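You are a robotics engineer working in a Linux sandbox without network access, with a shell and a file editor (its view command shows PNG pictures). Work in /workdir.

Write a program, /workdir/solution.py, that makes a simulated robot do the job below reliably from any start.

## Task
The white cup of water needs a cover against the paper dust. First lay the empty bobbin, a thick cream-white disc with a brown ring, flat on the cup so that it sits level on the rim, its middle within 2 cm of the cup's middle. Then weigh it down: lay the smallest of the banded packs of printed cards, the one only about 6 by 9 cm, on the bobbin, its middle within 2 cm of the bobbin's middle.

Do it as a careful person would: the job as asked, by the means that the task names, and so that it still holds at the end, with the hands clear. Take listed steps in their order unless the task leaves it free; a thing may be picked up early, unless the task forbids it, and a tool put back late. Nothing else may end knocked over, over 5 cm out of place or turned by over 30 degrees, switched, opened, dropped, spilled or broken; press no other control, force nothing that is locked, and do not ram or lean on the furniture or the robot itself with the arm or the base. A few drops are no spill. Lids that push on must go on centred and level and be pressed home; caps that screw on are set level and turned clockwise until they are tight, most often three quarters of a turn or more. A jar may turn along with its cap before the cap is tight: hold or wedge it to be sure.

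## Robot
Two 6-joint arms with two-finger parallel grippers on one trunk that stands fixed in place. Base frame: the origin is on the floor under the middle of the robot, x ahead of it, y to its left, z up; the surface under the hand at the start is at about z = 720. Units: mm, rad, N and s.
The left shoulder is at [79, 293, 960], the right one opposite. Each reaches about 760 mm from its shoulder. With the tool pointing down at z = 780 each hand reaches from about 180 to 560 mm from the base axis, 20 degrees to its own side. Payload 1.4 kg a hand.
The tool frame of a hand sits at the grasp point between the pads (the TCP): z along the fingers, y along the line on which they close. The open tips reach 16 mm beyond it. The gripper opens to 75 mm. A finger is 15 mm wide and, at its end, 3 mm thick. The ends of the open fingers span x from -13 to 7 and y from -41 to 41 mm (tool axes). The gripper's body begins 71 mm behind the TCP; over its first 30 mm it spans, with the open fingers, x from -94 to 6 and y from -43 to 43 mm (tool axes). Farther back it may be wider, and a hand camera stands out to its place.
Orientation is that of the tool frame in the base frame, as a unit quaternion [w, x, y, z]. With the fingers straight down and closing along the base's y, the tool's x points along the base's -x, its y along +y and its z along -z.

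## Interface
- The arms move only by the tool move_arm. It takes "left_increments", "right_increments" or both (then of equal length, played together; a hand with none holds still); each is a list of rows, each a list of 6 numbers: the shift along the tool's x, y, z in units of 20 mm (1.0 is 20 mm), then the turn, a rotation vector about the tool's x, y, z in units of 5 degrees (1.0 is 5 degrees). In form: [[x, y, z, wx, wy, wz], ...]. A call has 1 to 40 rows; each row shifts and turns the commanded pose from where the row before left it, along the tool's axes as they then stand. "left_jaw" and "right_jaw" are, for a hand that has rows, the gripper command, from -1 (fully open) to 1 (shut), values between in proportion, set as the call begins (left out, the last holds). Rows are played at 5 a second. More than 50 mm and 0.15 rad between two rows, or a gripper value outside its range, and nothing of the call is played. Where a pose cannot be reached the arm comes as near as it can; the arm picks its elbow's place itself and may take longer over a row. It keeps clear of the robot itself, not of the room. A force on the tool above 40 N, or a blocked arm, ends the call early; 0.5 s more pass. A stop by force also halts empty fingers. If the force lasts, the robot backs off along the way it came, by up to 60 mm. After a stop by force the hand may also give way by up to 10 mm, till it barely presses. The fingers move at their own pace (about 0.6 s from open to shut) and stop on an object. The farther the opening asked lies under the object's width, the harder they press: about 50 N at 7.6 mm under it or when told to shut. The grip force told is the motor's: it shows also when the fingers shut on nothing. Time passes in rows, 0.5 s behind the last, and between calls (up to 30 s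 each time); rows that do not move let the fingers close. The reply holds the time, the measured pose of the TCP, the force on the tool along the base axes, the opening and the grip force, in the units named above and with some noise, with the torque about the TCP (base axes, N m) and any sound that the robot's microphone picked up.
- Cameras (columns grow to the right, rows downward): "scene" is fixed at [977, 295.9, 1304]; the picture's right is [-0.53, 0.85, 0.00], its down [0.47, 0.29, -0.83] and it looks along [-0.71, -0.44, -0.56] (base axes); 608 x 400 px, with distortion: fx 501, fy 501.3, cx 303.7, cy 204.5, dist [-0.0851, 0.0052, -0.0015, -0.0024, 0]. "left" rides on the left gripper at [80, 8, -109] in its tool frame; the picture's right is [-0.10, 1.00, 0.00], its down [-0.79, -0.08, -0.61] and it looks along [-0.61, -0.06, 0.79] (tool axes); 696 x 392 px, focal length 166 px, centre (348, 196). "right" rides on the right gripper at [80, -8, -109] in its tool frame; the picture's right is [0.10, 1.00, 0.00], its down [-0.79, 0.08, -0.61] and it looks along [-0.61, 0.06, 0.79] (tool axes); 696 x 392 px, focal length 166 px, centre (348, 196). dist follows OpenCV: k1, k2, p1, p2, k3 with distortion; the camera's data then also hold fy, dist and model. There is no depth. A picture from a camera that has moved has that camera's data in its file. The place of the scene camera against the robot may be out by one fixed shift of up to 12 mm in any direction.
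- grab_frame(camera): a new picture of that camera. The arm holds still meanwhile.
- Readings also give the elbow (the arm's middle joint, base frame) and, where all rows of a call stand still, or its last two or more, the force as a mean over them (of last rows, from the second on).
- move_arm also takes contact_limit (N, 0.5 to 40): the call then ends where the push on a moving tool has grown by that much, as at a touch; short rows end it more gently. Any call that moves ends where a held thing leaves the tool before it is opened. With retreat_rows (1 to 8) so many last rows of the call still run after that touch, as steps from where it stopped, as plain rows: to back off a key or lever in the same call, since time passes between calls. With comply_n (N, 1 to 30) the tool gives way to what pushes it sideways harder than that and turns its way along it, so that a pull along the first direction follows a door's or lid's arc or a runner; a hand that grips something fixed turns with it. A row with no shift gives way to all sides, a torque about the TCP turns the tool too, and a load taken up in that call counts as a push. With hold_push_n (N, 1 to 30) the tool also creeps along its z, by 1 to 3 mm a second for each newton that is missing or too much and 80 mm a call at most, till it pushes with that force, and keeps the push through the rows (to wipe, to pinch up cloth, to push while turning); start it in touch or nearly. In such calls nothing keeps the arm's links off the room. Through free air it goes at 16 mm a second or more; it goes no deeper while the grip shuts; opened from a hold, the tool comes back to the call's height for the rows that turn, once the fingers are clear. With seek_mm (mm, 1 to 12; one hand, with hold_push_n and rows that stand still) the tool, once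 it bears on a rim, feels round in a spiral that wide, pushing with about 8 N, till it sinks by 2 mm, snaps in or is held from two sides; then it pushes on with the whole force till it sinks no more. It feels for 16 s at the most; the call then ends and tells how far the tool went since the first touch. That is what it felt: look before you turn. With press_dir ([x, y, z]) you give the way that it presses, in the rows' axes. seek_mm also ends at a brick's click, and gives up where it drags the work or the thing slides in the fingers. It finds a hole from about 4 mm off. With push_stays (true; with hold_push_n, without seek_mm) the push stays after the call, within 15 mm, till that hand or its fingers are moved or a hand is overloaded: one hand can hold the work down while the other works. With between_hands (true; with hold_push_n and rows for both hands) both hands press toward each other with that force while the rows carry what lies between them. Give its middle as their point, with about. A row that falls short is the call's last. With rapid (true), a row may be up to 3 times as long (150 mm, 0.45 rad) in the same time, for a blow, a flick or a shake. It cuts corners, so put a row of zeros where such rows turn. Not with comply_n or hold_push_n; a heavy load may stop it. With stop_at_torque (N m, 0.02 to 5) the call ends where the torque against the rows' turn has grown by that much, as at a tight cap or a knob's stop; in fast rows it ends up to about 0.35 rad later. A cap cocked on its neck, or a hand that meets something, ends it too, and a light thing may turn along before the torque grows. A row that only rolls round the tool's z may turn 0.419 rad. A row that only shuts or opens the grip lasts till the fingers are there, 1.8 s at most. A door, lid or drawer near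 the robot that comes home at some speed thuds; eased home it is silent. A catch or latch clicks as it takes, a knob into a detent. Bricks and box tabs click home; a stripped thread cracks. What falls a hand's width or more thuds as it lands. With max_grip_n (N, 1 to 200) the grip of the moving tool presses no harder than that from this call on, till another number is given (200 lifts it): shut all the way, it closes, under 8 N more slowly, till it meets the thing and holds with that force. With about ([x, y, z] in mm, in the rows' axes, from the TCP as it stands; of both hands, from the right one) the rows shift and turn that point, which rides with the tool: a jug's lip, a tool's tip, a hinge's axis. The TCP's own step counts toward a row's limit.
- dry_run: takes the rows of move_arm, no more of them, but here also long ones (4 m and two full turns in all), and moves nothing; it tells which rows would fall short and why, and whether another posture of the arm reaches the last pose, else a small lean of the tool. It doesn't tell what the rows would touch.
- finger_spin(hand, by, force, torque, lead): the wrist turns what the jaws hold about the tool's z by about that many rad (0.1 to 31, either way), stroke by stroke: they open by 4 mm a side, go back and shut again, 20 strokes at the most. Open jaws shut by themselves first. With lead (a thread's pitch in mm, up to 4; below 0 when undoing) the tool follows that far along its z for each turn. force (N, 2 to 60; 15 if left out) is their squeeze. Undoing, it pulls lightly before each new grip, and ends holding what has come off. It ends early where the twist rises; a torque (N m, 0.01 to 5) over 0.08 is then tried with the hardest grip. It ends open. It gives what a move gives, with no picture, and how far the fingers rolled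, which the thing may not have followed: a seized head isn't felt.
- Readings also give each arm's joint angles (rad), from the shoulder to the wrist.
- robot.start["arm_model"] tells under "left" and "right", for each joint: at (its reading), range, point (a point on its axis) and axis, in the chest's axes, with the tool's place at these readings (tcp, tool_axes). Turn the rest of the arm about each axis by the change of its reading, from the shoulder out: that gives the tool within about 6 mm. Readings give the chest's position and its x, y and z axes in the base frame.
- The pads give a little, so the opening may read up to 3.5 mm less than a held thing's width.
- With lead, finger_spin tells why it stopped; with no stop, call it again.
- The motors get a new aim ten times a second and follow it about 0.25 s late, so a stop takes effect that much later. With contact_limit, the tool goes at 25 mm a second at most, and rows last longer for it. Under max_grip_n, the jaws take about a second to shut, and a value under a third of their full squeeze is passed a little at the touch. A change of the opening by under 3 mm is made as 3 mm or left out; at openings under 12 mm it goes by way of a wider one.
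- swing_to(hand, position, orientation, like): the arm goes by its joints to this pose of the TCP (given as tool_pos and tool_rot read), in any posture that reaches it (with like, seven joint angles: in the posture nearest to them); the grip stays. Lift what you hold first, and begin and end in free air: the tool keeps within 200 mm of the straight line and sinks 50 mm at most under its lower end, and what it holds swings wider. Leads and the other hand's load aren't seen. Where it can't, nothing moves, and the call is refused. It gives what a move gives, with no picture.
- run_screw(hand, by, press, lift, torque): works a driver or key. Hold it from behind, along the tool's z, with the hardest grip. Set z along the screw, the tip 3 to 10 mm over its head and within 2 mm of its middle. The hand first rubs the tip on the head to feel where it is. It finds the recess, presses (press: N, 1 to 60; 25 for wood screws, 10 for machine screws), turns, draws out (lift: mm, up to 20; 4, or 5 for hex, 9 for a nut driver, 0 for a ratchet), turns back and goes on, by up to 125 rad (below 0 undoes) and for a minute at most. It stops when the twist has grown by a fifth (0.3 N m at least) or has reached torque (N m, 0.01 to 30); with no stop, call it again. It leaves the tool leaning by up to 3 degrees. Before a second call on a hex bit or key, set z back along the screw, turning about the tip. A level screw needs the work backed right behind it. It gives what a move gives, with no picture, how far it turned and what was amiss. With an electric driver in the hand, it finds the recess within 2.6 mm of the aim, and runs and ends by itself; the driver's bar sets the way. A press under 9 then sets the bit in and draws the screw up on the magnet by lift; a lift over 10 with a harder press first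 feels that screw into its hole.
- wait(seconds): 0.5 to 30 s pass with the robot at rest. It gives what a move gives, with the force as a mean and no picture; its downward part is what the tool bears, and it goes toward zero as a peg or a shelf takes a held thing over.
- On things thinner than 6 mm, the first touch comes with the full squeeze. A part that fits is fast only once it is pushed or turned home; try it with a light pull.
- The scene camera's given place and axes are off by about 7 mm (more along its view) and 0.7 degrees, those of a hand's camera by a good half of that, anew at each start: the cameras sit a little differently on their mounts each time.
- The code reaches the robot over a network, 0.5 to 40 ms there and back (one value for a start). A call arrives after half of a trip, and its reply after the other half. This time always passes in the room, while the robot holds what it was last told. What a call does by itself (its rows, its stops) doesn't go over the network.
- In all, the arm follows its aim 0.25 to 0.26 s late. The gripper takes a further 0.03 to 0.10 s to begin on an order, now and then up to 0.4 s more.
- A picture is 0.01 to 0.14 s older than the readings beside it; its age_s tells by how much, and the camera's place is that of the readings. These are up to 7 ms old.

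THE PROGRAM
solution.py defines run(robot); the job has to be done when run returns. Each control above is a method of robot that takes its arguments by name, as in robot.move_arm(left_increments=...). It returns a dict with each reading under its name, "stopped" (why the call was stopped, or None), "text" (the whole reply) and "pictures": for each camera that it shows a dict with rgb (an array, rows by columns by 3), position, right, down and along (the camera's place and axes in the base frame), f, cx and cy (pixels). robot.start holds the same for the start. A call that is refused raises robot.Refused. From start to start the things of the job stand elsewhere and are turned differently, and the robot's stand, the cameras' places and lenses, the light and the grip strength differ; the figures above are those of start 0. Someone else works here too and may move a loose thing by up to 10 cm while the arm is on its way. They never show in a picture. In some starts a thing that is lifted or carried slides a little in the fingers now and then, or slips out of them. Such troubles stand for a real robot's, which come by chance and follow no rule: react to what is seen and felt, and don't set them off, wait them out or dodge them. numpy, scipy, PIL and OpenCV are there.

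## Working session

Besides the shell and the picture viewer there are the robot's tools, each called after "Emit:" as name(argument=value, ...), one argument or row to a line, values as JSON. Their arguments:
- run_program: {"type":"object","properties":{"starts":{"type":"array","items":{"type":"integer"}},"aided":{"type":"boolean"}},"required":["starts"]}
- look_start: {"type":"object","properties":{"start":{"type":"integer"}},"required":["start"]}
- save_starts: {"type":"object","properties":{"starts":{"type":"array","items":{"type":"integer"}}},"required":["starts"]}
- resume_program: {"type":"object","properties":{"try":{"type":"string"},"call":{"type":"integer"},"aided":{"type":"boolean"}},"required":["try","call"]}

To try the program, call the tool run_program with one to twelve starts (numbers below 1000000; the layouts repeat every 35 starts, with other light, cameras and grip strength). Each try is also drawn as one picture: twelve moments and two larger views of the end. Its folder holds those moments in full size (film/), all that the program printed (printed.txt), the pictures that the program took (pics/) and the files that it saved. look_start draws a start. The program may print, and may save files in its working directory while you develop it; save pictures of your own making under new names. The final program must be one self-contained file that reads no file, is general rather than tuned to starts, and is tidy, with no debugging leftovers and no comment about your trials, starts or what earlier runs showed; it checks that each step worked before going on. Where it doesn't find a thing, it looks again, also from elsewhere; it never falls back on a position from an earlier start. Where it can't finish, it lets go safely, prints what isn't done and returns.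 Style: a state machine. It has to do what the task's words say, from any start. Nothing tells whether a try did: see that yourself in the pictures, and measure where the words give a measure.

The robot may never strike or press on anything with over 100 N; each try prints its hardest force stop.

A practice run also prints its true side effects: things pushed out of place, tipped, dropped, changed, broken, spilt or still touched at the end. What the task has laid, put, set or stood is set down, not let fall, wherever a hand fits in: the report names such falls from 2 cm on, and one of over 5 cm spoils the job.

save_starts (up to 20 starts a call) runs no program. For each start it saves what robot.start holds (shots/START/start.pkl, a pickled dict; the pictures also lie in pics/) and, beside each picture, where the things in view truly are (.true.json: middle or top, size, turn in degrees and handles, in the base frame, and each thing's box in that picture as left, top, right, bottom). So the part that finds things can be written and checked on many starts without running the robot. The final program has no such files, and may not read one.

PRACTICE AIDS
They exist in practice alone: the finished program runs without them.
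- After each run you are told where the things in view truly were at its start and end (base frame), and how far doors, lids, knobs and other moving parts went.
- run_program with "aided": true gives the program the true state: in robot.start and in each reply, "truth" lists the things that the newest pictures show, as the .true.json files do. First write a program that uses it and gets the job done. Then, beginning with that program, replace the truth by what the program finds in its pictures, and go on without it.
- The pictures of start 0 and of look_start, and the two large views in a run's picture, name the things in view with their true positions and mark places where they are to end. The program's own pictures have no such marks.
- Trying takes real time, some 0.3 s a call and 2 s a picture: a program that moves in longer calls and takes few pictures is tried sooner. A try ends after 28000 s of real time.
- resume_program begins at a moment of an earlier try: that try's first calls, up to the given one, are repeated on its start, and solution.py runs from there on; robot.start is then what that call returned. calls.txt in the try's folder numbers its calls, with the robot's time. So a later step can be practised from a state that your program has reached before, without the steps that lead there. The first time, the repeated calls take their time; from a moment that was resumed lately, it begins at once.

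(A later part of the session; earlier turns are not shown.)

View /workdir/runs/019_start208/film.png

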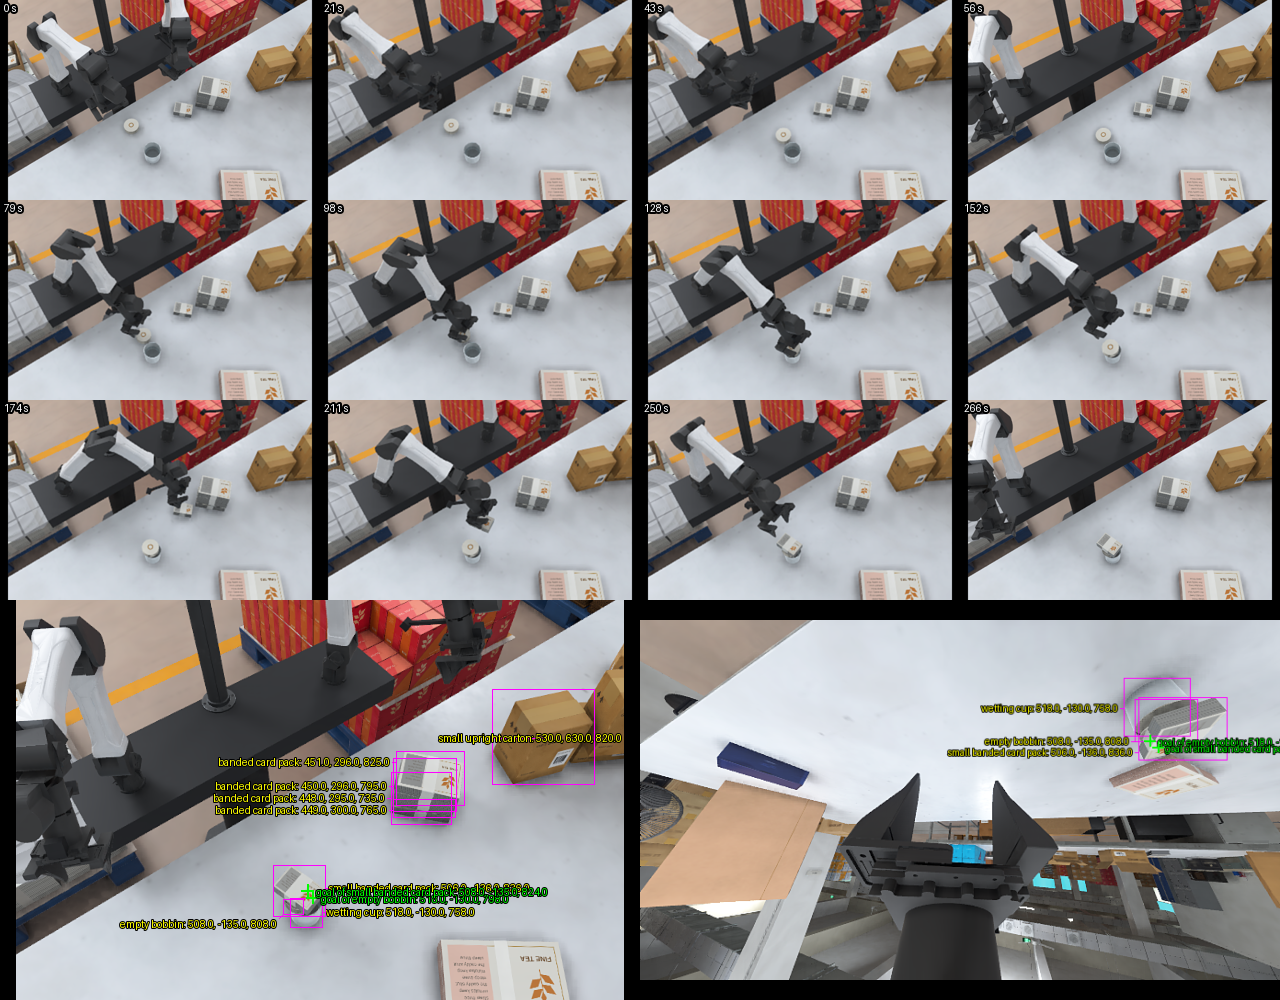

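View /workdir/runs/019_start207/film.png

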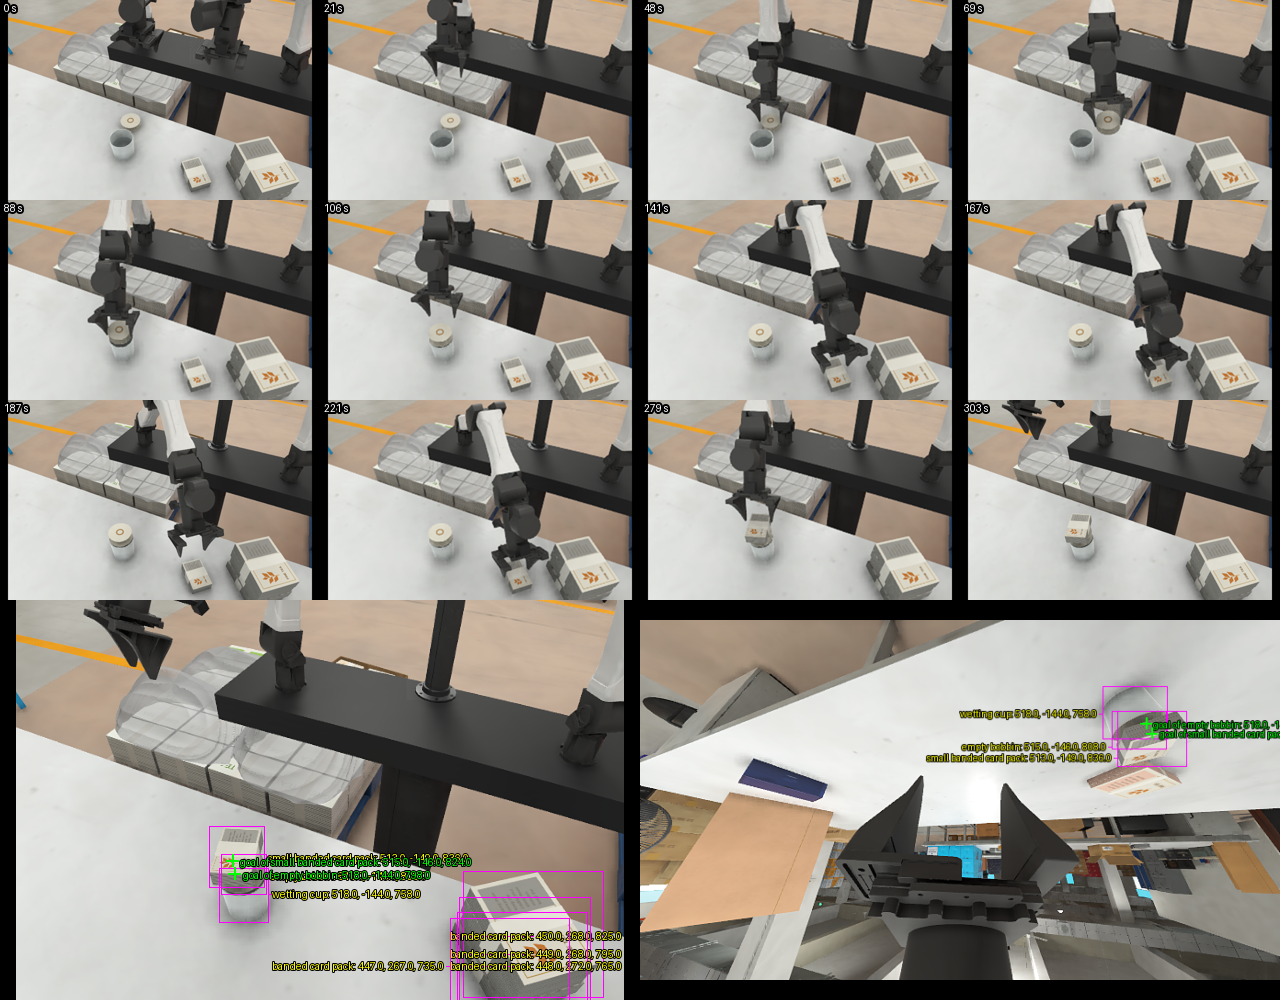

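```bash
cd /workdir && ls runs/019_start208 runs/019_start208/pics | head -70 && cat runs/019_start208/calls.txt | cut -c1-150 | head -70
```

```text
runs/019_start208:
calls.txt
film
film.png
pics
printed.txt
solution.py

runs/019_start208/pics:
000_left.json
000_left.png
000_right.json
000_right.png
000_scene.json
000_scene.png
001_scene.json
001_scene.png
007_right.json
007_right.png
010_right.json
010_right.png
017_scene.json
017_scene.png
020_scene.json
020_scene.png
024_right.json
024_right.png
027_right.json
027_right.png
032_right.json
032_right.png
037_right.json
037_right.png
041_right.json
041_right.png
045_right.json
045_right.png
050_right.json
050_right.png
054_right.json
054_right.png
058_right.json
058_right.png
065_right.json
065_right.png
068_right.json
068_right.png
082_right.json
082_right.png
085_scene.json
085_scene.png
089_right.json
089_right.png
092_right.json
092_right.png
096_right.json
096_right.png
103_right.json
103_right.png
109_right.json
109_right.png
113_right.json
113_right.png
115_right.json
115_right.png
121_right.json
121_right.png
126_right.json
126_right.png
137_right.json
1 0.0 s grab_frame
2 13.9 s move_arm
3 21.4 s move_arm
4 25.2 s move_arm
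5 25.2 s grab_frame
6 30.1 s move_arm
7 30.1 s grab_frame
8 32.5 s wait
9 35.4 s move_arm
10 38.7 s move_arm
11 43.0 s move_arm
12 43.0 s grab_frame
13 55.8 s move_arm
14 55.8 s grab_frame
15 64.0 s move_arm
16 67.8 s move_arm
17 67.8 s grab_frame
18 72.6 s move_arm
19 72.6 s grab_frame
20 75.2 s move_arm
21 77.3 s move_arm
22 79.4 s move_arm
23 79.4 s grab_frame
24 81.5 s move_arm
25 83.3 s move_arm
26 85.0 s move_arm
27 85.0 s grab_frame
28 86.9 s move_arm
29 88.4 s move_arm
30 90.0 s move_arm
31 90.0 s grab_frame
32 92.1 s move_arm
33 93.8 s move_arm
34 93.8 s grab_frame
35 96.1 s move_arm
36 98.2 s move_arm
37 100.8 s move_arm
38 100.8 s grab_frame
39 105.6 s move_arm
40 110.0 s move_arm
41 110.0 s grab_frame
42 115.0 s move_arm
43 116.9 s move_arm
44 116.9 s grab_frame
45 119.3 s move_arm
46 121.3 s move_arm
47 123.0 s move_arm
48 124.5 s move_arm
49 125.8 s move_arm
50 125.9 s grab_frame
51 128.4 s move_arm
52 128.4 s grab_frame
53 130.1 s move_arm
54 131.4 s move_arm
55 132.8 s move_arm
56 134.1 s move_arm
57 135.4 s move_arm
58 136.7 s move_arm
59 138.1 s move_arm
60 139.4 s move_arm
61 141.1 s move_arm
62 144.1 s move_arm
63 147.4 s move_arm
64 147.4 s grab_frame
65 152.2 s move_arm
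66 152.2 s grab_frame
67 165.7 s move_arm
68 169.5 s move_arm
69 169.5 s grab_frame
70 174.5 s move_arm
```

```bash
cd /workdir && python - <<'E'
import cv2, numpy as np
ims=[]
for n in (45,50,54,58,65,68,82,89):
    im=cv2.imread(f'runs/019_start208/pics/{n:03d}_right.png')
    im=im[0:300,150:550].copy()
    cv2.putText(im,str(n),(5,20),0,0.7,(0,0,255),2)
    ims.append(im)
m=np.vstack([np.hstack(ims[:4]),np.hstack(ims[4:])])
cv2.imwrite('view/m.png',m)
E
cat src/b_arm.py | sed -n 1,400p
```

```text
# ---------------------------------------------------------------- arms

SEEN, TRACKED = 0.5, 0.33    # the least match quality for a first look at a thing, and for the looks after it
WELL_SHOWN, BARELY_SHOWN = 0.6, 0.2    # shares of a thing's outline: to judge its distance, and to see it at all
TRAVEL_HEIGHT = 940.0
TRUNK_FRONT = 195.0          # a hand's camera has to stay ahead of this x
LEAST_SLACK = 2.0
SHOULDER_OFFSET, WRIST_LINK = 20.0, 73.5
# Points in the tool frame: the fingers' lowest corner, where their pads take a thing, the camera, and the wrist.
FINGERTIP, PADS, CAMERA, WRIST = np.array([[6.0, 0, 16], [-2, 0, 4], [80, 0, -109], [-44, 0, -167]])
# Balls (x, y, z, radius) in the tool frame that cover the open fingers, their base plates, the body and the camera.
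HAND = np.array([(x, side * y, z, radius) for side in (1, -1) for x, y, z, radius in (
    (-3, 36, 8, 9), (-8, 38, -14, 14), (-15, 42, -42, 20),
    (-6, 54, -64, 13), (-32, 54, -64, 13), (-57, 54, -64, 13), (-82, 54, -66, 13), (-82, 33, -70, 13),
    (-82, 11, -75, 13), (-20, 22, -90, 28), (-70, 22, -90, 28), (45, 0, -115, 26), (80, 8, -112, 20))])


class Setback(Exception):
    """A step did not work."""


@dataclass
class Thing:
    shape: object
    pose: Pose
    quality: float = 0.0    # of its last match in a picture from the hand

    @property
    def top(self):
        return self.pose.p + UP * self.shape.half


def leaning(heading, tilt):
    """The tool's orientation with the fingers leaning outward by tilt and the camera below them."""
    ahead = direction(heading)
    z = np.sin(tilt) * ahead - np.cos(tilt) * UP
    x = -np.cos(tilt) * ahead - np.sin(tilt) * UP
    return np.c_[x, np.cross(z, x), z]


class Arm:
    """One arm with its gripper and camera.

    The readings of the tool's orientation are some degrees off. twist is the correction, measured
    on things that lie level, and sway is the doubt about it, which grows again with every long move.
    """

    def __init__(self, robot, side):
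        self.robot, self.side = robot, side
        self.reply = robot.start
        self.command = self.reading
        self.twist, self.sway = np.eye(3), 0.06
        self.shut = False
        self.mount = self.reading.inverse() @ camera_pose(robot.start["pictures"][side])
        self.mount_quality = SEEN
        joints = np.array(robot.start["arm_model"][side]["point"]) + robot.start["chest position"]
        self.base = np.r_[joints[0, :2], joints[1, 2]]
        self.span = length(joints[3] - joints[1]) + length(joints[4] - joints[3])

    @property
    def reading(self):
        w, x, y, z = self.reply[self.side + "_tool_rot"]
        return Pose(self.reply[self.side + "_tool_pos"], Rotation.from_quat([x, y, z, w]).as_matrix())

    @property
    def tool(self):
        return self.reading @ Pose(np.zeros(3), self.twist)

    @property
    def target(self):
        """The pose that the tool was last told to take."""
        return self.command @ Pose(np.zeros(3), self.twist)

    @property
    def opening(self):
        return self.reply[self.side + "_opening"]

    @property
    def holding(self):
        return self.shut and self.opening > 10

    @property
    def lag(self):
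        """How far the tool is from where it was told to be."""
        return self.reading.p - self.command.p

    def bearing(self, point):
        return heading_of(point - self.base)

    def command_for(self, tool):
        return Pose(tool.p, tool.R @ self.twist.T)

    def slack(self, command):
        """How much farther the arm could stretch at this commanded pose."""
        wrist = command.apply(WRIST)
        outward = unit((wrist - self.base) * FLAT)
        link = unit(outward * (outward @ command.R[:, 2]) + UP * command.R[2, 2])
        return self.span - length(wrist - WRIST_LINK * link - self.base - SHOULDER_OFFSET * outward)

    def bend(self, command):
        """How far the elbow stands out to the side. Near full stretch it moves much farther than the hand."""
        return np.sqrt(max(self.slack(command), 0.0) * self.span / 2)

    def within_reach(self, command):
        command = command.moved([max(0.0, TRUNK_FRONT - command.apply(CAMERA)[0]), 0.0, 0.0])
        for _ in range(3):
            command = command.moved(direction(self.bearing(command.p)) * min(0.0, self.slack(command) - LEAST_SLACK))
        return command

    def send(self, rows, **options):
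        self.reply = self.robot.move_arm(**{self.side + "_increments": rows}, **options)

    def pause(self, seconds):
        self.reply = self.robot.wait(seconds=seconds)

    def set_jaws(self, shut, **options):
        self.send([[0.0] * 6] * 5, **{self.side + "_jaw": 1.0 if shut else -1.0}, **options)
        self.shut = shut

    def play(self, command):
        """Takes the commanded pose along a straight line to a new one, or as near to it as the arm reaches.

        The move eases in and out, so that the soft joints don't swing past its end.
        """
        command = self.within_reach(command)
        shift, spin = command.p - self.command.p, turn_of(self.command.R.T @ command.R)
        if length(shift) > 60:
            self.sway = max(self.sway, 0.04)
        way = max(length(shift), 250 * length(spin), abs(self.bend(command) - self.bend(self.command)))
        phases = np.linspace(0.0, 2 * np.pi, int(np.clip(np.ceil(2 * np.sqrt(way)), 1, 40)) + 1)
        shares = (phases - np.sin(phases)) / (2 * np.pi)
        self.send([(share * np.r_[shift @ self.command.R @ turn(spin * done) / 20, np.degrees(spin) / 5]).tolist()
                   for done, share in zip(shares, np.diff(shares))])
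        fell_short = any("out of reach" in key for key in self.reply)
        self.command = self.reading if fell_short or self.reply["stopped"] else command
        if self.reply["stopped"]:
            raise Setback(self.reply["stopped"])

    def go(self, tool):
        self.play(self.command_for(tool))

    def rise(self):
        climb = TRAVEL_HEIGHT - self.tool.p[2]
        if climb > 15:
            self.go(self.tool.moved(UP * climb))

    def travel(self, tool):
        """Goes to a pose over the top of everything on the table."""
        self.rise()
        self.go(tool.at_height(max(tool.p[2], TRAVEL_HEIGHT)))
        if tool.p[2] < TRAVEL_HEIGHT:
            self.go(tool)

    def nudge(self, shift, orientation=None):
        """A short step of the command. A hand that stays far behind its command has met something."""
        spin = np.zeros(3) if orientation is None else turn_of(orientation @ self.tool.R.T)
        self.play(self.command.moved(shift, 0.8 * spin * (length(spin) > 0.015)))
        if self.lag[2] > 22 or length(self.lag) > 45:
            self.play(self.reading)
            raise Setback("the hand is blocked")

    def follow(self, goal, step=8.0):
        """Leads the tool to a pose near by, making up after each step for what friction held back."""
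        start = self.tool.p
        legs = max(1, int(np.ceil(length(goal.p - start) / step)))
        for leg in range(1, legs + 4):
            self.nudge(start + (goal.p - start) * min(leg / legs, 1.0) - self.tool.p, goal.R)
            miss = goal.p - self.tool.p
            if leg >= legs and length(miss) < 3.5 and abs(miss @ goal.R[:, 1]) < 1.2:
                return

    def sink(self, rest, height):
        """One step down toward a height above the tool pose rest, keeping in line with it while still clear.

        Friction in the wrist makes any turn of the tool move it too, so near the end it is not turned.
        """
        miss = rest.p - self.tool.p
        gap = -miss[2]
        down = np.clip(0.5 * (gap - height), 2.5, 10.0)
        self.nudge(0.5 * miss * FLAT * (gap > 3) - down * UP, rest.R if gap > 22 else None)

    def touch_down(self, rest, doubt):
        """Sinks until a support stops the hand, which it should within doubt of the tool pose rest.

        Friction also stalls the hand for some steps, but pressing on makes it creep and drag the support.
        So the nearer the hand is to the lowest that it may have to go, the fewer stalls count as a stop.
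        """
        stalls = 0
        for _ in range(120):
            height = self.tool.p[2]
            if height - rest.p[2] + doubt < 2.0 * stalls or stalls > 5:
                if stalls > 2:
                    self.nudge(4.0 * UP)
                return
            self.sink(rest, max(doubt, 8.0))
            stalls = stalls + 1 if height - self.tool.p[2] < 1.25 else 0
        raise Setback("the hand does not come down")

    def view(self):
        """A picture from the hand. While the fingers are open, they show where its camera truly sits."""
        tool = self.tool
        view = View(self.robot.grab_frame(camera=self.side)["pictures"][self.side], tool @ self.mount)
        if self.opening > 74:
            fingers = match_near(view, FINGERS, tool, 5.0, 0.007)
            if fingers.quality > self.mount_quality:
                self.mount, self.mount_quality = fingers.pose.inverse() @ view.pose, fingers.quality
                view.pose = tool @ self.mount
        view.screens = [(hull, tool) for hull in FINGERS.hulls(self.opening)]
        return view

    def sight(self, view, thing, doubt, least=SEEN):
        """Measures a level thing in a picture from the hand, if it is there. Its lean corrects twist and view.

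        A half hidden thing does not tell its distance well, so a close earlier measure of that is kept.
        """
        match = match_near(view, thing.shape, thing.pose, doubt, self.sway)
        if match.quality < least or length(match.pose.p - thing.pose.p) > 2 * doubt + 400 * self.sway:
            return False
        if doubt < 8 and view.share_shown(thing.shape, thing.pose) < WELL_SHOWN:
            match.pose = view.slid_beside(match.pose, thing.pose)
        tool = self.tool
        self.twist = self.twist @ turn(tool.R.T @ match.pose.levelling)
        self.sway = max(0.012, self.sway / 2)
        correction = self.tool @ tool.inverse()
        view.pose = correction @ view.pose
        view.screens = [(solid, correction @ place) for solid, place in view.screens]
        thing.pose, thing.quality = correction @ match.pose, match.quality
        return True

    def track(self, view, thing, doubt):
        """Sights a thing once more, unless it is hidden. A match much poorer than the last means that it has gone."""
        if view.share_shown(thing.shape, thing.pose) < BARELY_SHOWN:
            return True
        return self.sight(view, thing, doubt, max(TRACKED, 0.6 * thing.quality))


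# ---------------------------------------------------------------- grips

BEST_TILT = np.radians(33.0)
TILTS = np.radians(np.r_[0.0, 11.0, 22.0, np.arange(33.0, 56.0, 1.5)])
HOLD_HEIGHT = 25.0          # over its underside, where the fingers cross a thing
TIP_GAP, CAMERA_GAP = 5.0, 22.0    # how far the fingertips and the camera stay over the surface
OVERLOOK = (40.0, 140.0)    # how far short of a thing, and how far above it, the hand first looks at it
ASIDE, STANDOFF, POISED = 95.0, 55.0, 42.0    # a held thing waits so far beside and above its support, then over it


@dataclass
class Grip:
    """A way to take a thing. overhang is how far short of its middle the fingers take it."""

    arm: Arm
    heading: float
    tilt: float
    overhang: float
    cost: float = 0.0

    def tool(self, shape, middle, station=(0.0, 0.0), heading=None):
        """The tool's pose at a station (so far short, so far above) by a thing with this middle."""
        heading = self.heading if heading is None else heading
        hand = Pose(np.zeros(3), leaning(heading, self.tilt))
        tip, camera = HOLD_HEIGHT + hand.apply(np.array([FINGERTIP, CAMERA]) - PADS)[:, 2]
        deeper = min(tip - TIP_GAP, camera - CAMERA_GAP) / np.cos(self.tilt)
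        short, above = station
        hold = middle + UP * (HOLD_HEIGHT - shape.half + above) - direction(heading) * (self.overhang + short)
        return Pose(hold - hand.apply(PADS - UP * deeper), hand.R)


def along_pack(pose, heading):
    """Of the two ways along the pack, the one nearer to the heading."""
    return heading + (heading_of(pose.R[:, 0]) - heading + np.pi / 2) % np.pi - np.pi / 2


def clearance(tool, things):
    """The least gap between the hand and the things or the trunk."""
    balls = tool.apply(HAND[:, :3])
    gaps = [thing.shape.distance(thing.pose.local(balls)) - HAND[:, 3] for thing in things]
    return float(np.min(gaps, initial=tool.apply(CAMERA)[0] - TRUNK_FRONT))


def choose_grip(arms, load, goal, others):
    """The best grip that takes the load and lays it with its middle at the goal, or None."""
    grips = []
    for arm in arms:
        bearing = arm.bearing(load.pose.p)
        if load.shape is PACK:
            headings = [along_pack(load.pose, bearing)]
        else:
            headings = bearing + np.radians(np.arange(-75, 76, 15))
        for heading, tilt, overhang in itertools.product(headings, TILTS, load.shape.overhangs):
            grip = Grip(arm, heading, tilt, overhang)
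            slack = arm.slack(arm.command_for(grip.tool(load.shape, goal, (0.0, 20.0), arm.bearing(goal))))
            if slack < (-25.0 if tilt == TILTS[-1] and load.shape is BOBBIN else 0.0):
                continue
            way_in = [grip.tool(load.shape, load.pose.p, station) for station in load.shape.way_in]
            slack_in = min(arm.slack(arm.command_for(tool)) for tool in way_in)
            gap = min(clearance(tool, others) for tool in way_in)
            if slack_in > LEAST_SLACK and gap > 0:
                slack = min(slack, slack_in)
                grip.cost = ((10 * (tilt - BEST_TILT)) ** 2 + (overhang / 9) ** 2 + 2 * (heading - bearing) ** 2
                             + (max(0.0, 30 - slack) / 6) ** 2 + (max(0.0, 25 - gap) / 5) ** 2 - slack / 500)
                grips.append(grip)
    return min(grips, key=lambda grip: grip.cost, default=None)
```

View /workdir/view/m.png

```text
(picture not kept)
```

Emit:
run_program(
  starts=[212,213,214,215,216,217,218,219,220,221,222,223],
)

```text
start 212: the program ran to its end; ended at 227 s after 102 calls; force stops 0; side effects: none; picture: runs/020_start212/film.png
truly, at the start (base frame, mm): empty bobbin middle [415.0, -43.0, 733.0], turned 105.0 degrees; wetting cup middle [621.0, -57.0, 758.0], turned -17.0 degrees; small banded card pack middle [511.0, 194.0, 735.0], turned -138.0 degrees; banded card pack middle [451.0, 351.0, 825.0], turned -142.0 degrees; banded card pack middle [450.0, 351.0, 795.0], turned -141.0 degrees; banded card pack middle [449.0, 355.0, 765.0], turned -140.0 degrees; banded card pack middle [448.0, 350.0, 735.0], turned -139.0 degrees
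truly, at the end (base frame, mm): empty bobbin middle [625.0, -57.0, 808.0], turned 96.0 degrees; wetting cup middle [621.0, -58.0, 758.0], turned -16.0 degrees; small banded card pack middle [625.0, -59.0, 836.0], turned -158.0 degrees; banded card pack middle [451.0, 351.0, 825.0], turned -142.0 degrees; banded card pack middle [450.0, 351.0, 795.0], turned -141.0 degrees; banded card pack middle [449.0, 355.0, 765.0], turned -140.0 degrees; banded card pack middle [448.0, 350.0, 735.0], turned -139.0 degrees; small upright carton middle [530.0, 680.0, 820.0], turned -110.0 degrees; low sample box middle [420.0, 800.0, 740.0], turned -63.0 degrees
Done.

start 213: the program ran to its end; ended at 401 s after 187 calls; force stops 0; side effects: none; picture: runs/020_start213/film.png
truly, at the start (base frame, mm): empty bobbin middle [294.0, -184.0, 733.0], turned 179.0 degrees; wetting cup middle [666.0, -229.0, 758.0], turned -40.0 degrees; small banded card pack middle [488.0, -39.0, 735.0], turned -138.0 degrees; banded card pack middle [451.0, 119.0, 825.0], turned -142.0 degrees; banded card pack middle [450.0, 119.0, 795.0], turned -141.0 degrees; banded card pack middle [449.0, 123.0, 765.0], turned -140.0 degrees; banded card pack middle [448.0, 118.0, 735.0], turned -139.0 degrees
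truly, at the end (base frame, mm): empty bobbin middle [677.0, -230.0, 808.0], turned 115.0 degrees; wetting cup middle [666.0, -229.0, 758.0], turned -40.0 degrees; small banded card pack middle [673.0, -231.0, 836.0], turned -175.0 degrees; small upright carton middle [530.0, 680.0, 820.0], turned -110.0 degrees; banded card pack middle [451.0, 119.0, 825.0], turned -142.0 degrees; banded card pack middle [450.0, 119.0, 795.0], turned -141.0 degrees; banded card pack middle [449.0, 123.0, 765.0], turned -140.0 degrees; banded card pack middle [448.0, 118.0, 735.0], turned -139.0 degrees; low sample box middle [420.0, 800.0, 740.0], turned -63.0 degrees
Setback: the pack is no longer where it was.
Setback: the pack has slid down in the fingers.
Setback: stopped in row 13 (right hand): the held thing left the tool; the commanded pose is now the measured one.
Done.

start 214: the program ran to its end; ended at 263 s after 117 calls; force stops 0; side effects: none; picture: runs/020_start214/film.png
truly, at the start (base frame, mm): empty bobbin middle [409.0, -101.0, 733.0], turned 96.0 degrees; wetting cup middle [589.0, -206.0, 758.0], turned -130.0 degrees; small banded card pack middle [441.0, 13.0, 735.0], turned -138.0 degrees; banded card pack middle [501.0, 169.0, 825.0], turned -142.0 degrees; banded card pack middle [500.0, 169.0, 795.0], turned -141.0 degrees; banded card pack middle [499.0, 173.0, 765.0], turned -140.0 degrees; banded card pack middle [498.0, 168.0, 735.0], turned -139.0 degrees
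truly, at the end (base frame, mm): empty bobbin middle [590.0, -207.0, 808.0], turned 86.0 degrees; wetting cup middle [589.0, -206.0, 758.0], turned -130.0 degrees; small banded card pack middle [588.0, -209.0, 836.0], turned -172.0 degrees; banded card pack middle [501.0, 169.0, 825.0], turned -142.0 degrees; small upright carton middle [580.0, 680.0, 820.0], turned -110.0 degrees; banded card pack middle [500.0, 169.0, 795.0], turned -141.0 degrees; banded card pack middle [499.0, 173.0, 765.0], turned -140.0 degrees; banded card pack middle [498.0, 168.0, 735.0], turned -139.0 degrees
Setback: the bobbin is no longer where it was.
Done.

start 215: the program ran to its end; ended at 226 s after 103 calls; force stops 0; side effects: none; picture: runs/020_start215/film.png
truly, at the start (base frame, mm): empty bobbin middle [471.0, -72.0, 733.0], turned 99.0 degrees; wetting cup middle [715.0, -75.0, 758.0], turned -172.0 degrees; small banded card pack middle [589.0, 108.0, 735.0], turned -138.0 degrees; banded card pack middle [501.0, 280.0, 825.0], turned -142.0 degrees; banded card pack middle [500.0, 280.0, 795.0], turned -141.0 degrees; banded card pack middle [499.0, 284.0, 765.0], turned -140.0 degrees; banded card pack middle [498.0, 279.0, 735.0], turned -139.0 degrees
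truly, at the end (base frame, mm): empty bobbin middle [720.0, -72.0, 808.0], turned 87.0 degrees; wetting cup middle [714.0, -75.0, 758.0], turned -174.0 degrees; small banded card pack middle [720.0, -72.0, 836.0], turned -161.0 degrees; banded card pack middle [501.0, 280.0, 825.0], turned -142.0 degrees; banded card pack middle [500.0, 280.0, 795.0], turned -141.0 degrees; banded card pack middle [499.0, 284.0, 765.0], turned -140.0 degrees; banded card pack middle [498.0, 279.0, 735.0], turned -139.0 degrees; small upright carton middle [580.0, 680.0, 820.0], turned -110.0 degrees
Done.

start 216: the program ran to its end; ended at 229 s after 105 calls; force stops 0; side effects: none; picture: runs/020_start216/film.png
truly, at the start (base frame, mm): empty bobbin middle [392.0, -147.0, 733.0], turned 43.0 degrees; wetting cup middle [572.0, -185.0, 758.0], turned -41.0 degrees; small banded card pack middle [530.0, 55.0, 735.0], turned -138.0 degrees; banded card pack middle [416.0, 218.0, 825.0], turned -142.0 degrees; banded card pack middle [415.0, 218.0, 795.0], turned -141.0 degrees; banded card pack middle [414.0, 222.0, 765.0], turned -140.0 degrees; banded card pack middle [413.0, 217.0, 735.0], turned -139.0 degrees
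truly, at the end (base frame, mm): empty bobbin middle [574.0, -186.0, 808.0], turned 29.0 degrees; wetting cup middle [572.0, -185.0, 758.0], turned -41.0 degrees; small banded card pack middle [568.0, -190.0, 836.0], turned -167.0 degrees; banded card pack middle [416.0, 218.0, 825.0], turned -142.0 degrees; banded card pack middle [415.0, 218.0, 795.0], turned -141.0 degrees; banded card pack middle [414.0, 222.0, 765.0], turned -140.0 degrees; banded card pack middle [413.0, 217.0, 735.0], turned -139.0 degrees; small upright carton middle [630.0, 680.0, 820.0], turned -110.0 degrees
Done.

start 217: the program ran to its end; ended at 222 s after 102 calls; force stops 0; side effects: none; picture: runs/020_start217/film.png
truly, at the start (base frame, mm): empty bobbin middle [390.0, 24.0, 733.0], turned -90.0 degrees; wetting cup middle [560.0, 54.0, 758.0], turned -90.0 degrees; small banded card pack middle [481.0, 184.0, 735.0], turned -138.0 degrees; banded card pack middle [451.0, 352.0, 825.0], turned -142.0 degrees; banded card pack middle [450.0, 352.0, 795.0], turned -141.0 degrees; banded card pack middle [449.0, 356.0, 765.0], turned -140.0 degrees; banded card pack middle [448.0, 351.0, 735.0], turned -139.0 degrees; small upright carton middle [530.0, 630.0, 820.0], turned -110.0 degrees
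truly, at the end (base frame, mm): empty bobbin middle [564.0, 51.0, 808.0], turned -74.0 degrees; wetting cup middle [559.0, 54.0, 758.0], turned -88.0 degrees; small banded card pack middle [564.0, 50.0, 836.0], turned 149.0 degrees; banded card pack middle [451.0, 352.0, 825.0], turned -142.0 degrees; banded card pack middle [450.0, 352.0, 795.0], turned -141.0 degrees; banded card pack middle [449.0, 356.0, 765.0], turned -140.0 degrees; banded card pack middle [448.0, 351.0, 735.0], turned -139.0 degrees; small upright carton middle [530.0, 630.0, 820.0], turned -110.0 degrees
Done.

start 218: the program ran to its end; ended at 248 s after 107 calls; force stops 0; side effects: none; picture: runs/020_start218/film.png
truly, at the start (base frame, mm): empty bobbin middle [436.0, -76.0, 733.0], turned -37.0 degrees; wetting cup middle [652.0, -215.0, 758.0], turned -132.0 degrees; small banded card pack middle [586.0, 59.0, 735.0], turned -138.0 degrees; banded card pack middle [546.0, 218.0, 825.0], turned -142.0 degrees; banded card pack middle [545.0, 218.0, 795.0], turned -141.0 degrees; banded card pack middle [544.0, 222.0, 765.0], turned -140.0 degrees; banded card pack middle [543.0, 217.0, 735.0], turned -139.0 degrees
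truly, at the end (base frame, mm): empty bobbin middle [655.0, -215.0, 808.0], turned -60.0 degrees; wetting cup middle [652.0, -215.0, 758.0], turned -132.0 degrees; small banded card pack middle [656.0, -214.0, 836.0], turned -174.0 degrees; banded card pack middle [546.0, 218.0, 825.0], turned -142.0 degrees; banded card pack middle [545.0, 218.0, 795.0], turned -141.0 degrees; small upright carton middle [580.0, 680.0, 820.0], turned -110.0 degrees; banded card pack middle [544.0, 222.0, 765.0], turned -140.0 degrees; banded card pack middle [543.0, 217.0, 735.0], turned -139.0 degrees
Done.

start 219: the program ran to its end; ended at 4185 s after 440 calls; force stops 0; side effects: none; picture: runs/020_start219/film.png
truly, at the start (base frame, mm): empty bobbin middle [433.0, -231.0, 733.0], turned 36.0 degrees; wetting cup middle [626.0, -167.0, 758.0], turned -14.0 degrees; small banded card pack middle [564.0, -17.0, 735.0], turned -138.0 degrees; banded card pack middle [551.0, 157.0, 825.0], turned -142.0 degrees; banded card pack middle [550.0, 157.0, 795.0], turned -141.0 degrees; banded card pack middle [549.0, 161.0, 765.0], turned -140.0 degrees; banded card pack middle [548.0, 156.0, 735.0], turned -139.0 degrees
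truly, at the end (base frame, mm): empty bobbin middle [624.0, -168.0, 808.0], turned 39.0 degrees; wetting cup middle [627.0, -166.0, 758.0], turned -14.0 degrees; small banded card pack middle [564.0, -17.0, 735.0], turned -138.0 degrees; banded card pack middle [551.0, 157.0, 825.0], turned -142.0 degrees; banded card pack middle [550.0, 157.0, 795.0], turned -141.0 degrees; banded card pack middle [549.0, 161.0, 765.0], turned -140.0 degrees
Setback: the pack is not to be seen from the hand.
Setback: the pack is not to be seen from the hand.
Setback: the pack is not to be seen from the hand.
Setback: the pack is not to be seen from the hand.
Setback: the pack is not to be seen from the hand.
Setback: the pack is not to be seen from the hand.
Setback: the pack is not to be seen from the hand.
Setback: the pack is not to be seen from the hand.
Setback: the pack is not to be seen from the hand.
Setback: the pack is not to be seen from the hand.
Setback: the pack is not to be seen from the hand.
Setback: the pack is not to be seen from the hand.
Setback: the pack is not to be seen from the hand.
Setback: the pack is not to be seen from the hand.
Setback: the pack is not to be seen from the hand.
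Setback: the pack is not to be seen from the hand.
Setback: the pack is not to be seen from the hand.
Setback: the pack is not to be seen from the hand.
Setback: the pack is not to be seen from the hand.
Setback: the pack is not to be seen from the hand.
Not done: the pack on the bobbin

start 220: the program ran to its end; ended at 221 s after 101 calls; force stops 0; side effects: none; picture: runs/020_start220/film.png
truly, at the start (base frame, mm): empty bobbin middle [306.0, -110.0, 733.0], turned -90.0 degrees; wetting cup middle [419.0, -80.0, 758.0], turned 14.0 degrees; small banded card pack middle [367.0, 54.0, 735.0], turned -138.0 degrees; banded card pack middle [367.0, 218.0, 825.0], turned -142.0 degrees; banded card pack middle [366.0, 218.0, 795.0], turned -141.0 degrees; banded card pack middle [365.0, 222.0, 765.0], turned -140.0 degrees; banded card pack middle [364.0, 217.0, 735.0], turned -139.0 degrees
truly, at the end (base frame, mm): empty bobbin middle [420.0, -81.0, 808.0], turned -78.0 degrees; wetting cup middle [419.0, -80.0, 758.0], turned 13.0 degrees; small banded card pack middle [420.0, -81.0, 836.0], turned -151.0 degrees; banded card pack middle [367.0, 218.0, 825.0], turned -142.0 degrees; banded card pack middle [366.0, 218.0, 795.0], turned -141.0 degrees; banded card pack middle [365.0, 222.0, 765.0], turned -140.0 degrees; banded card pack middle [364.0, 217.0, 735.0], turned -139.0 degrees
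Done.

start 221: the program ran to its end; ended at 256 s after 116 calls; force stops 0; side effects: none; picture: runs/020_start221/film.png
truly, at the start (base frame, mm): empty bobbin middle [391.0, -207.0, 733.0], turned 37.0 degrees; wetting cup middle [513.0, -199.0, 758.0], turned -103.0 degrees; small banded card pack middle [505.0, -63.0, 735.0], turned -138.0 degrees; banded card pack middle [451.0, 105.0, 825.0], turned -142.0 degrees; banded card pack middle [450.0, 105.0, 795.0], turned -141.0 degrees; banded card pack middle [449.0, 109.0, 765.0], turned -140.0 degrees; banded card pack middle [448.0, 104.0, 735.0], turned -139.0 degrees
truly, at the end (base frame, mm): empty bobbin middle [511.0, -201.0, 808.0], turned 10.0 degrees; wetting cup middle [513.0, -198.0, 758.0], turned -103.0 degrees; small banded card pack middle [511.0, -201.0, 836.0], turned -170.0 degrees; small upright carton middle [530.0, 680.0, 820.0], turned -110.0 degrees; banded card pack middle [451.0, 105.0, 825.0], turned -142.0 degrees; banded card pack middle [450.0, 105.0, 795.0], turned -141.0 degrees; banded card pack middle [449.0, 109.0, 765.0], turned -140.0 degrees
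Setback: the bobbin is no longer where it was.
Done.

start 222: the program ran to its end; ended at 222 s after 102 calls; force stops 0; side effects: none; picture: runs/020_start222/film.png
truly, at the start (base frame, mm): empty bobbin middle [357.0, -261.0, 733.0], turned 50.0 degrees; wetting cup middle [633.0, -274.0, 758.0], turned 78.0 degrees; small banded card pack middle [501.0, -22.0, 735.0], turned -138.0 degrees; banded card pack middle [501.0, 142.0, 825.0], turned -142.0 degrees; banded card pack middle [500.0, 142.0, 795.0], turned -141.0 degrees; banded card pack middle [499.0, 146.0, 765.0], turned -140.0 degrees; banded card pack middle [498.0, 141.0, 735.0], turned -139.0 degrees
truly, at the end (base frame, mm): empty bobbin middle [637.0, -274.0, 808.0], turned 15.0 degrees; wetting cup middle [633.0, -274.0, 758.0], turned 78.0 degrees; small banded card pack middle [639.0, -274.0, 836.0], turned -177.0 degrees; small upright carton middle [580.0, 680.0, 820.0], turned -110.0 degrees; banded card pack middle [501.0, 142.0, 825.0], turned -142.0 degrees; banded card pack middle [500.0, 142.0, 795.0], turned -141.0 degrees; banded card pack middle [499.0, 146.0, 765.0], turned -140.0 degrees; banded card pack middle [498.0, 141.0, 735.0], turned -139.0 degrees
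Done.

start 223: the program ran to its end; ended at 221 s after 100 calls; force stops 0; side effects: none; picture: runs/020_start223/film.png
truly, at the start (base frame, mm): empty bobbin middle [448.0, -85.0, 733.0], turned 48.0 degrees; wetting cup middle [695.0, -79.0, 758.0], turned -101.0 degrees; small banded card pack middle [541.0, 161.0, 735.0], turned -138.0 degrees; banded card pack middle [551.0, 321.0, 825.0], turned -142.0 degrees; banded card pack middle [550.0, 321.0, 795.0], turned -141.0 degrees; banded card pack middle [549.0, 325.0, 765.0], turned -140.0 degrees; banded card pack middle [548.0, 320.0, 735.0], turned -139.0 degrees
truly, at the end (base frame, mm): empty bobbin middle [699.0, -76.0, 808.0], turned 38.0 degrees; wetting cup middle [695.0, -79.0, 758.0], turned -101.0 degrees; small banded card pack middle [699.0, -76.0, 836.0], turned -165.0 degrees; banded card pack middle [551.0, 321.0, 825.0], turned -142.0 degrees; banded card pack middle [550.0, 321.0, 795.0], turned -141.0 degrees; banded card pack middle [549.0, 325.0, 765.0], turned -140.0 degrees; banded card pack middle [548.0, 320.0, 735.0], turned -139.0 degrees; small upright carton middle [630.0, 680.0, 820.0], turned -110.0 degrees
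Done.
```

View /workdir/runs/020_start219/film.png

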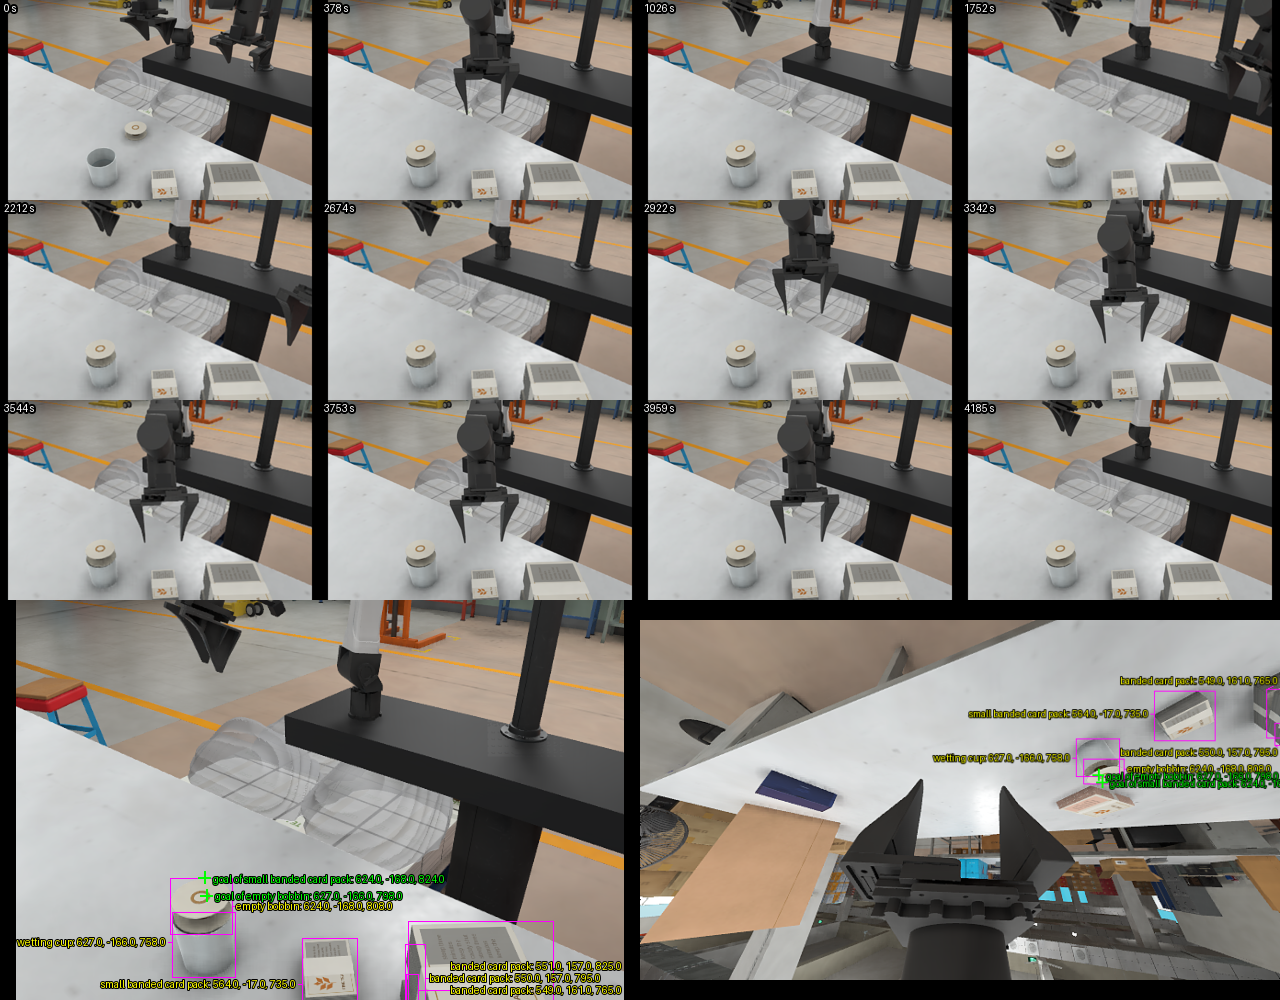

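```bash
cd /workdir && ls runs/020_start219/pics | grep png | head -50 | tr '\n' ' '; echo; sed -n 45,100p runs/020_start219/calls.txt | tr '\n' ';'
```

```text
000_left.png 000_right.png 000_scene.png 001_scene.png 007_right.png 013_right.png 015_right.png 020_right.png 025_right.png 029_right.png 034_right.png 039_right.png 044_right.png 046_right.png 054_right.png 061_right.png 066_right.png 076_right.png 078_scene.png 082_right.png 083_scene.png 088_scene.png 091_scene.png 094_right.png 097_right.png 101_left.png 104_left.png 109_right.png 110_scene.png 114_scene.png 116_scene.png 118_right.png 121_right.png 125_left.png 128_left.png 133_right.png 134_scene.png 137_scene.png 139_scene.png 141_right.png 144_right.png 148_left.png 151_left.png 156_right.png 157_scene.png 161_scene.png 163_scene.png 165_right.png 168_right.png 171_left.png 
45 102.3 s move_arm;46 103.6 s move_arm;47 103.6 s grab_frame;48 105.4 s move_arm;49 106.8 s move_arm;50 108.1 s move_arm;51 108.1 s grab_frame;52 109.7 s move_arm;53 111.0 s move_arm;54 112.3 s move_arm;55 113.6 s move_arm;56 115.3 s move_arm;57 118.3 s move_arm;58 121.6 s move_arm;59 121.6 s grab_frame;60 126.3 s move_arm;61 126.3 s grab_frame;62 138.3 s move_arm;63 142.0 s move_arm;64 142.0 s grab_frame;65 151.6 s grab_frame;66 155.8 s wait;67 158.7 s move_arm;68 162.0 s move_arm;69 162.0 s grab_frame;70 177.2 s move_arm;71 177.2 s grab_frame;72 191.0 s move_arm;73 191.0 s grab_frame;74 226.5 s move_arm;75 226.5 s grab_frame;76 263.8 s move_arm;77 271.1 s move_arm;78 271.1 s grab_frame;79 306.6 s move_arm;80 306.6 s grab_frame;81 344.0 s move_arm;82 352.5 s move_arm;83 356.2 s move_arm;84 356.2 s grab_frame;85 367.0 s grab_frame;86 371.4 s wait;87 374.3 s move_arm;88 377.6 s move_arm;89 377.6 s grab_frame;90 392.7 s move_arm;91 392.7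 s grab_frame;92 406.2 s move_arm;93 406.2 s grab_frame;94 441.7 s move_arm;95 441.7 s grab_frame;96 479.0 s move_arm;97 486.3 s move_arm;98 486.3 s grab_frame;99 519.9 s move_arm;100 519.9 s grab_frame;
```

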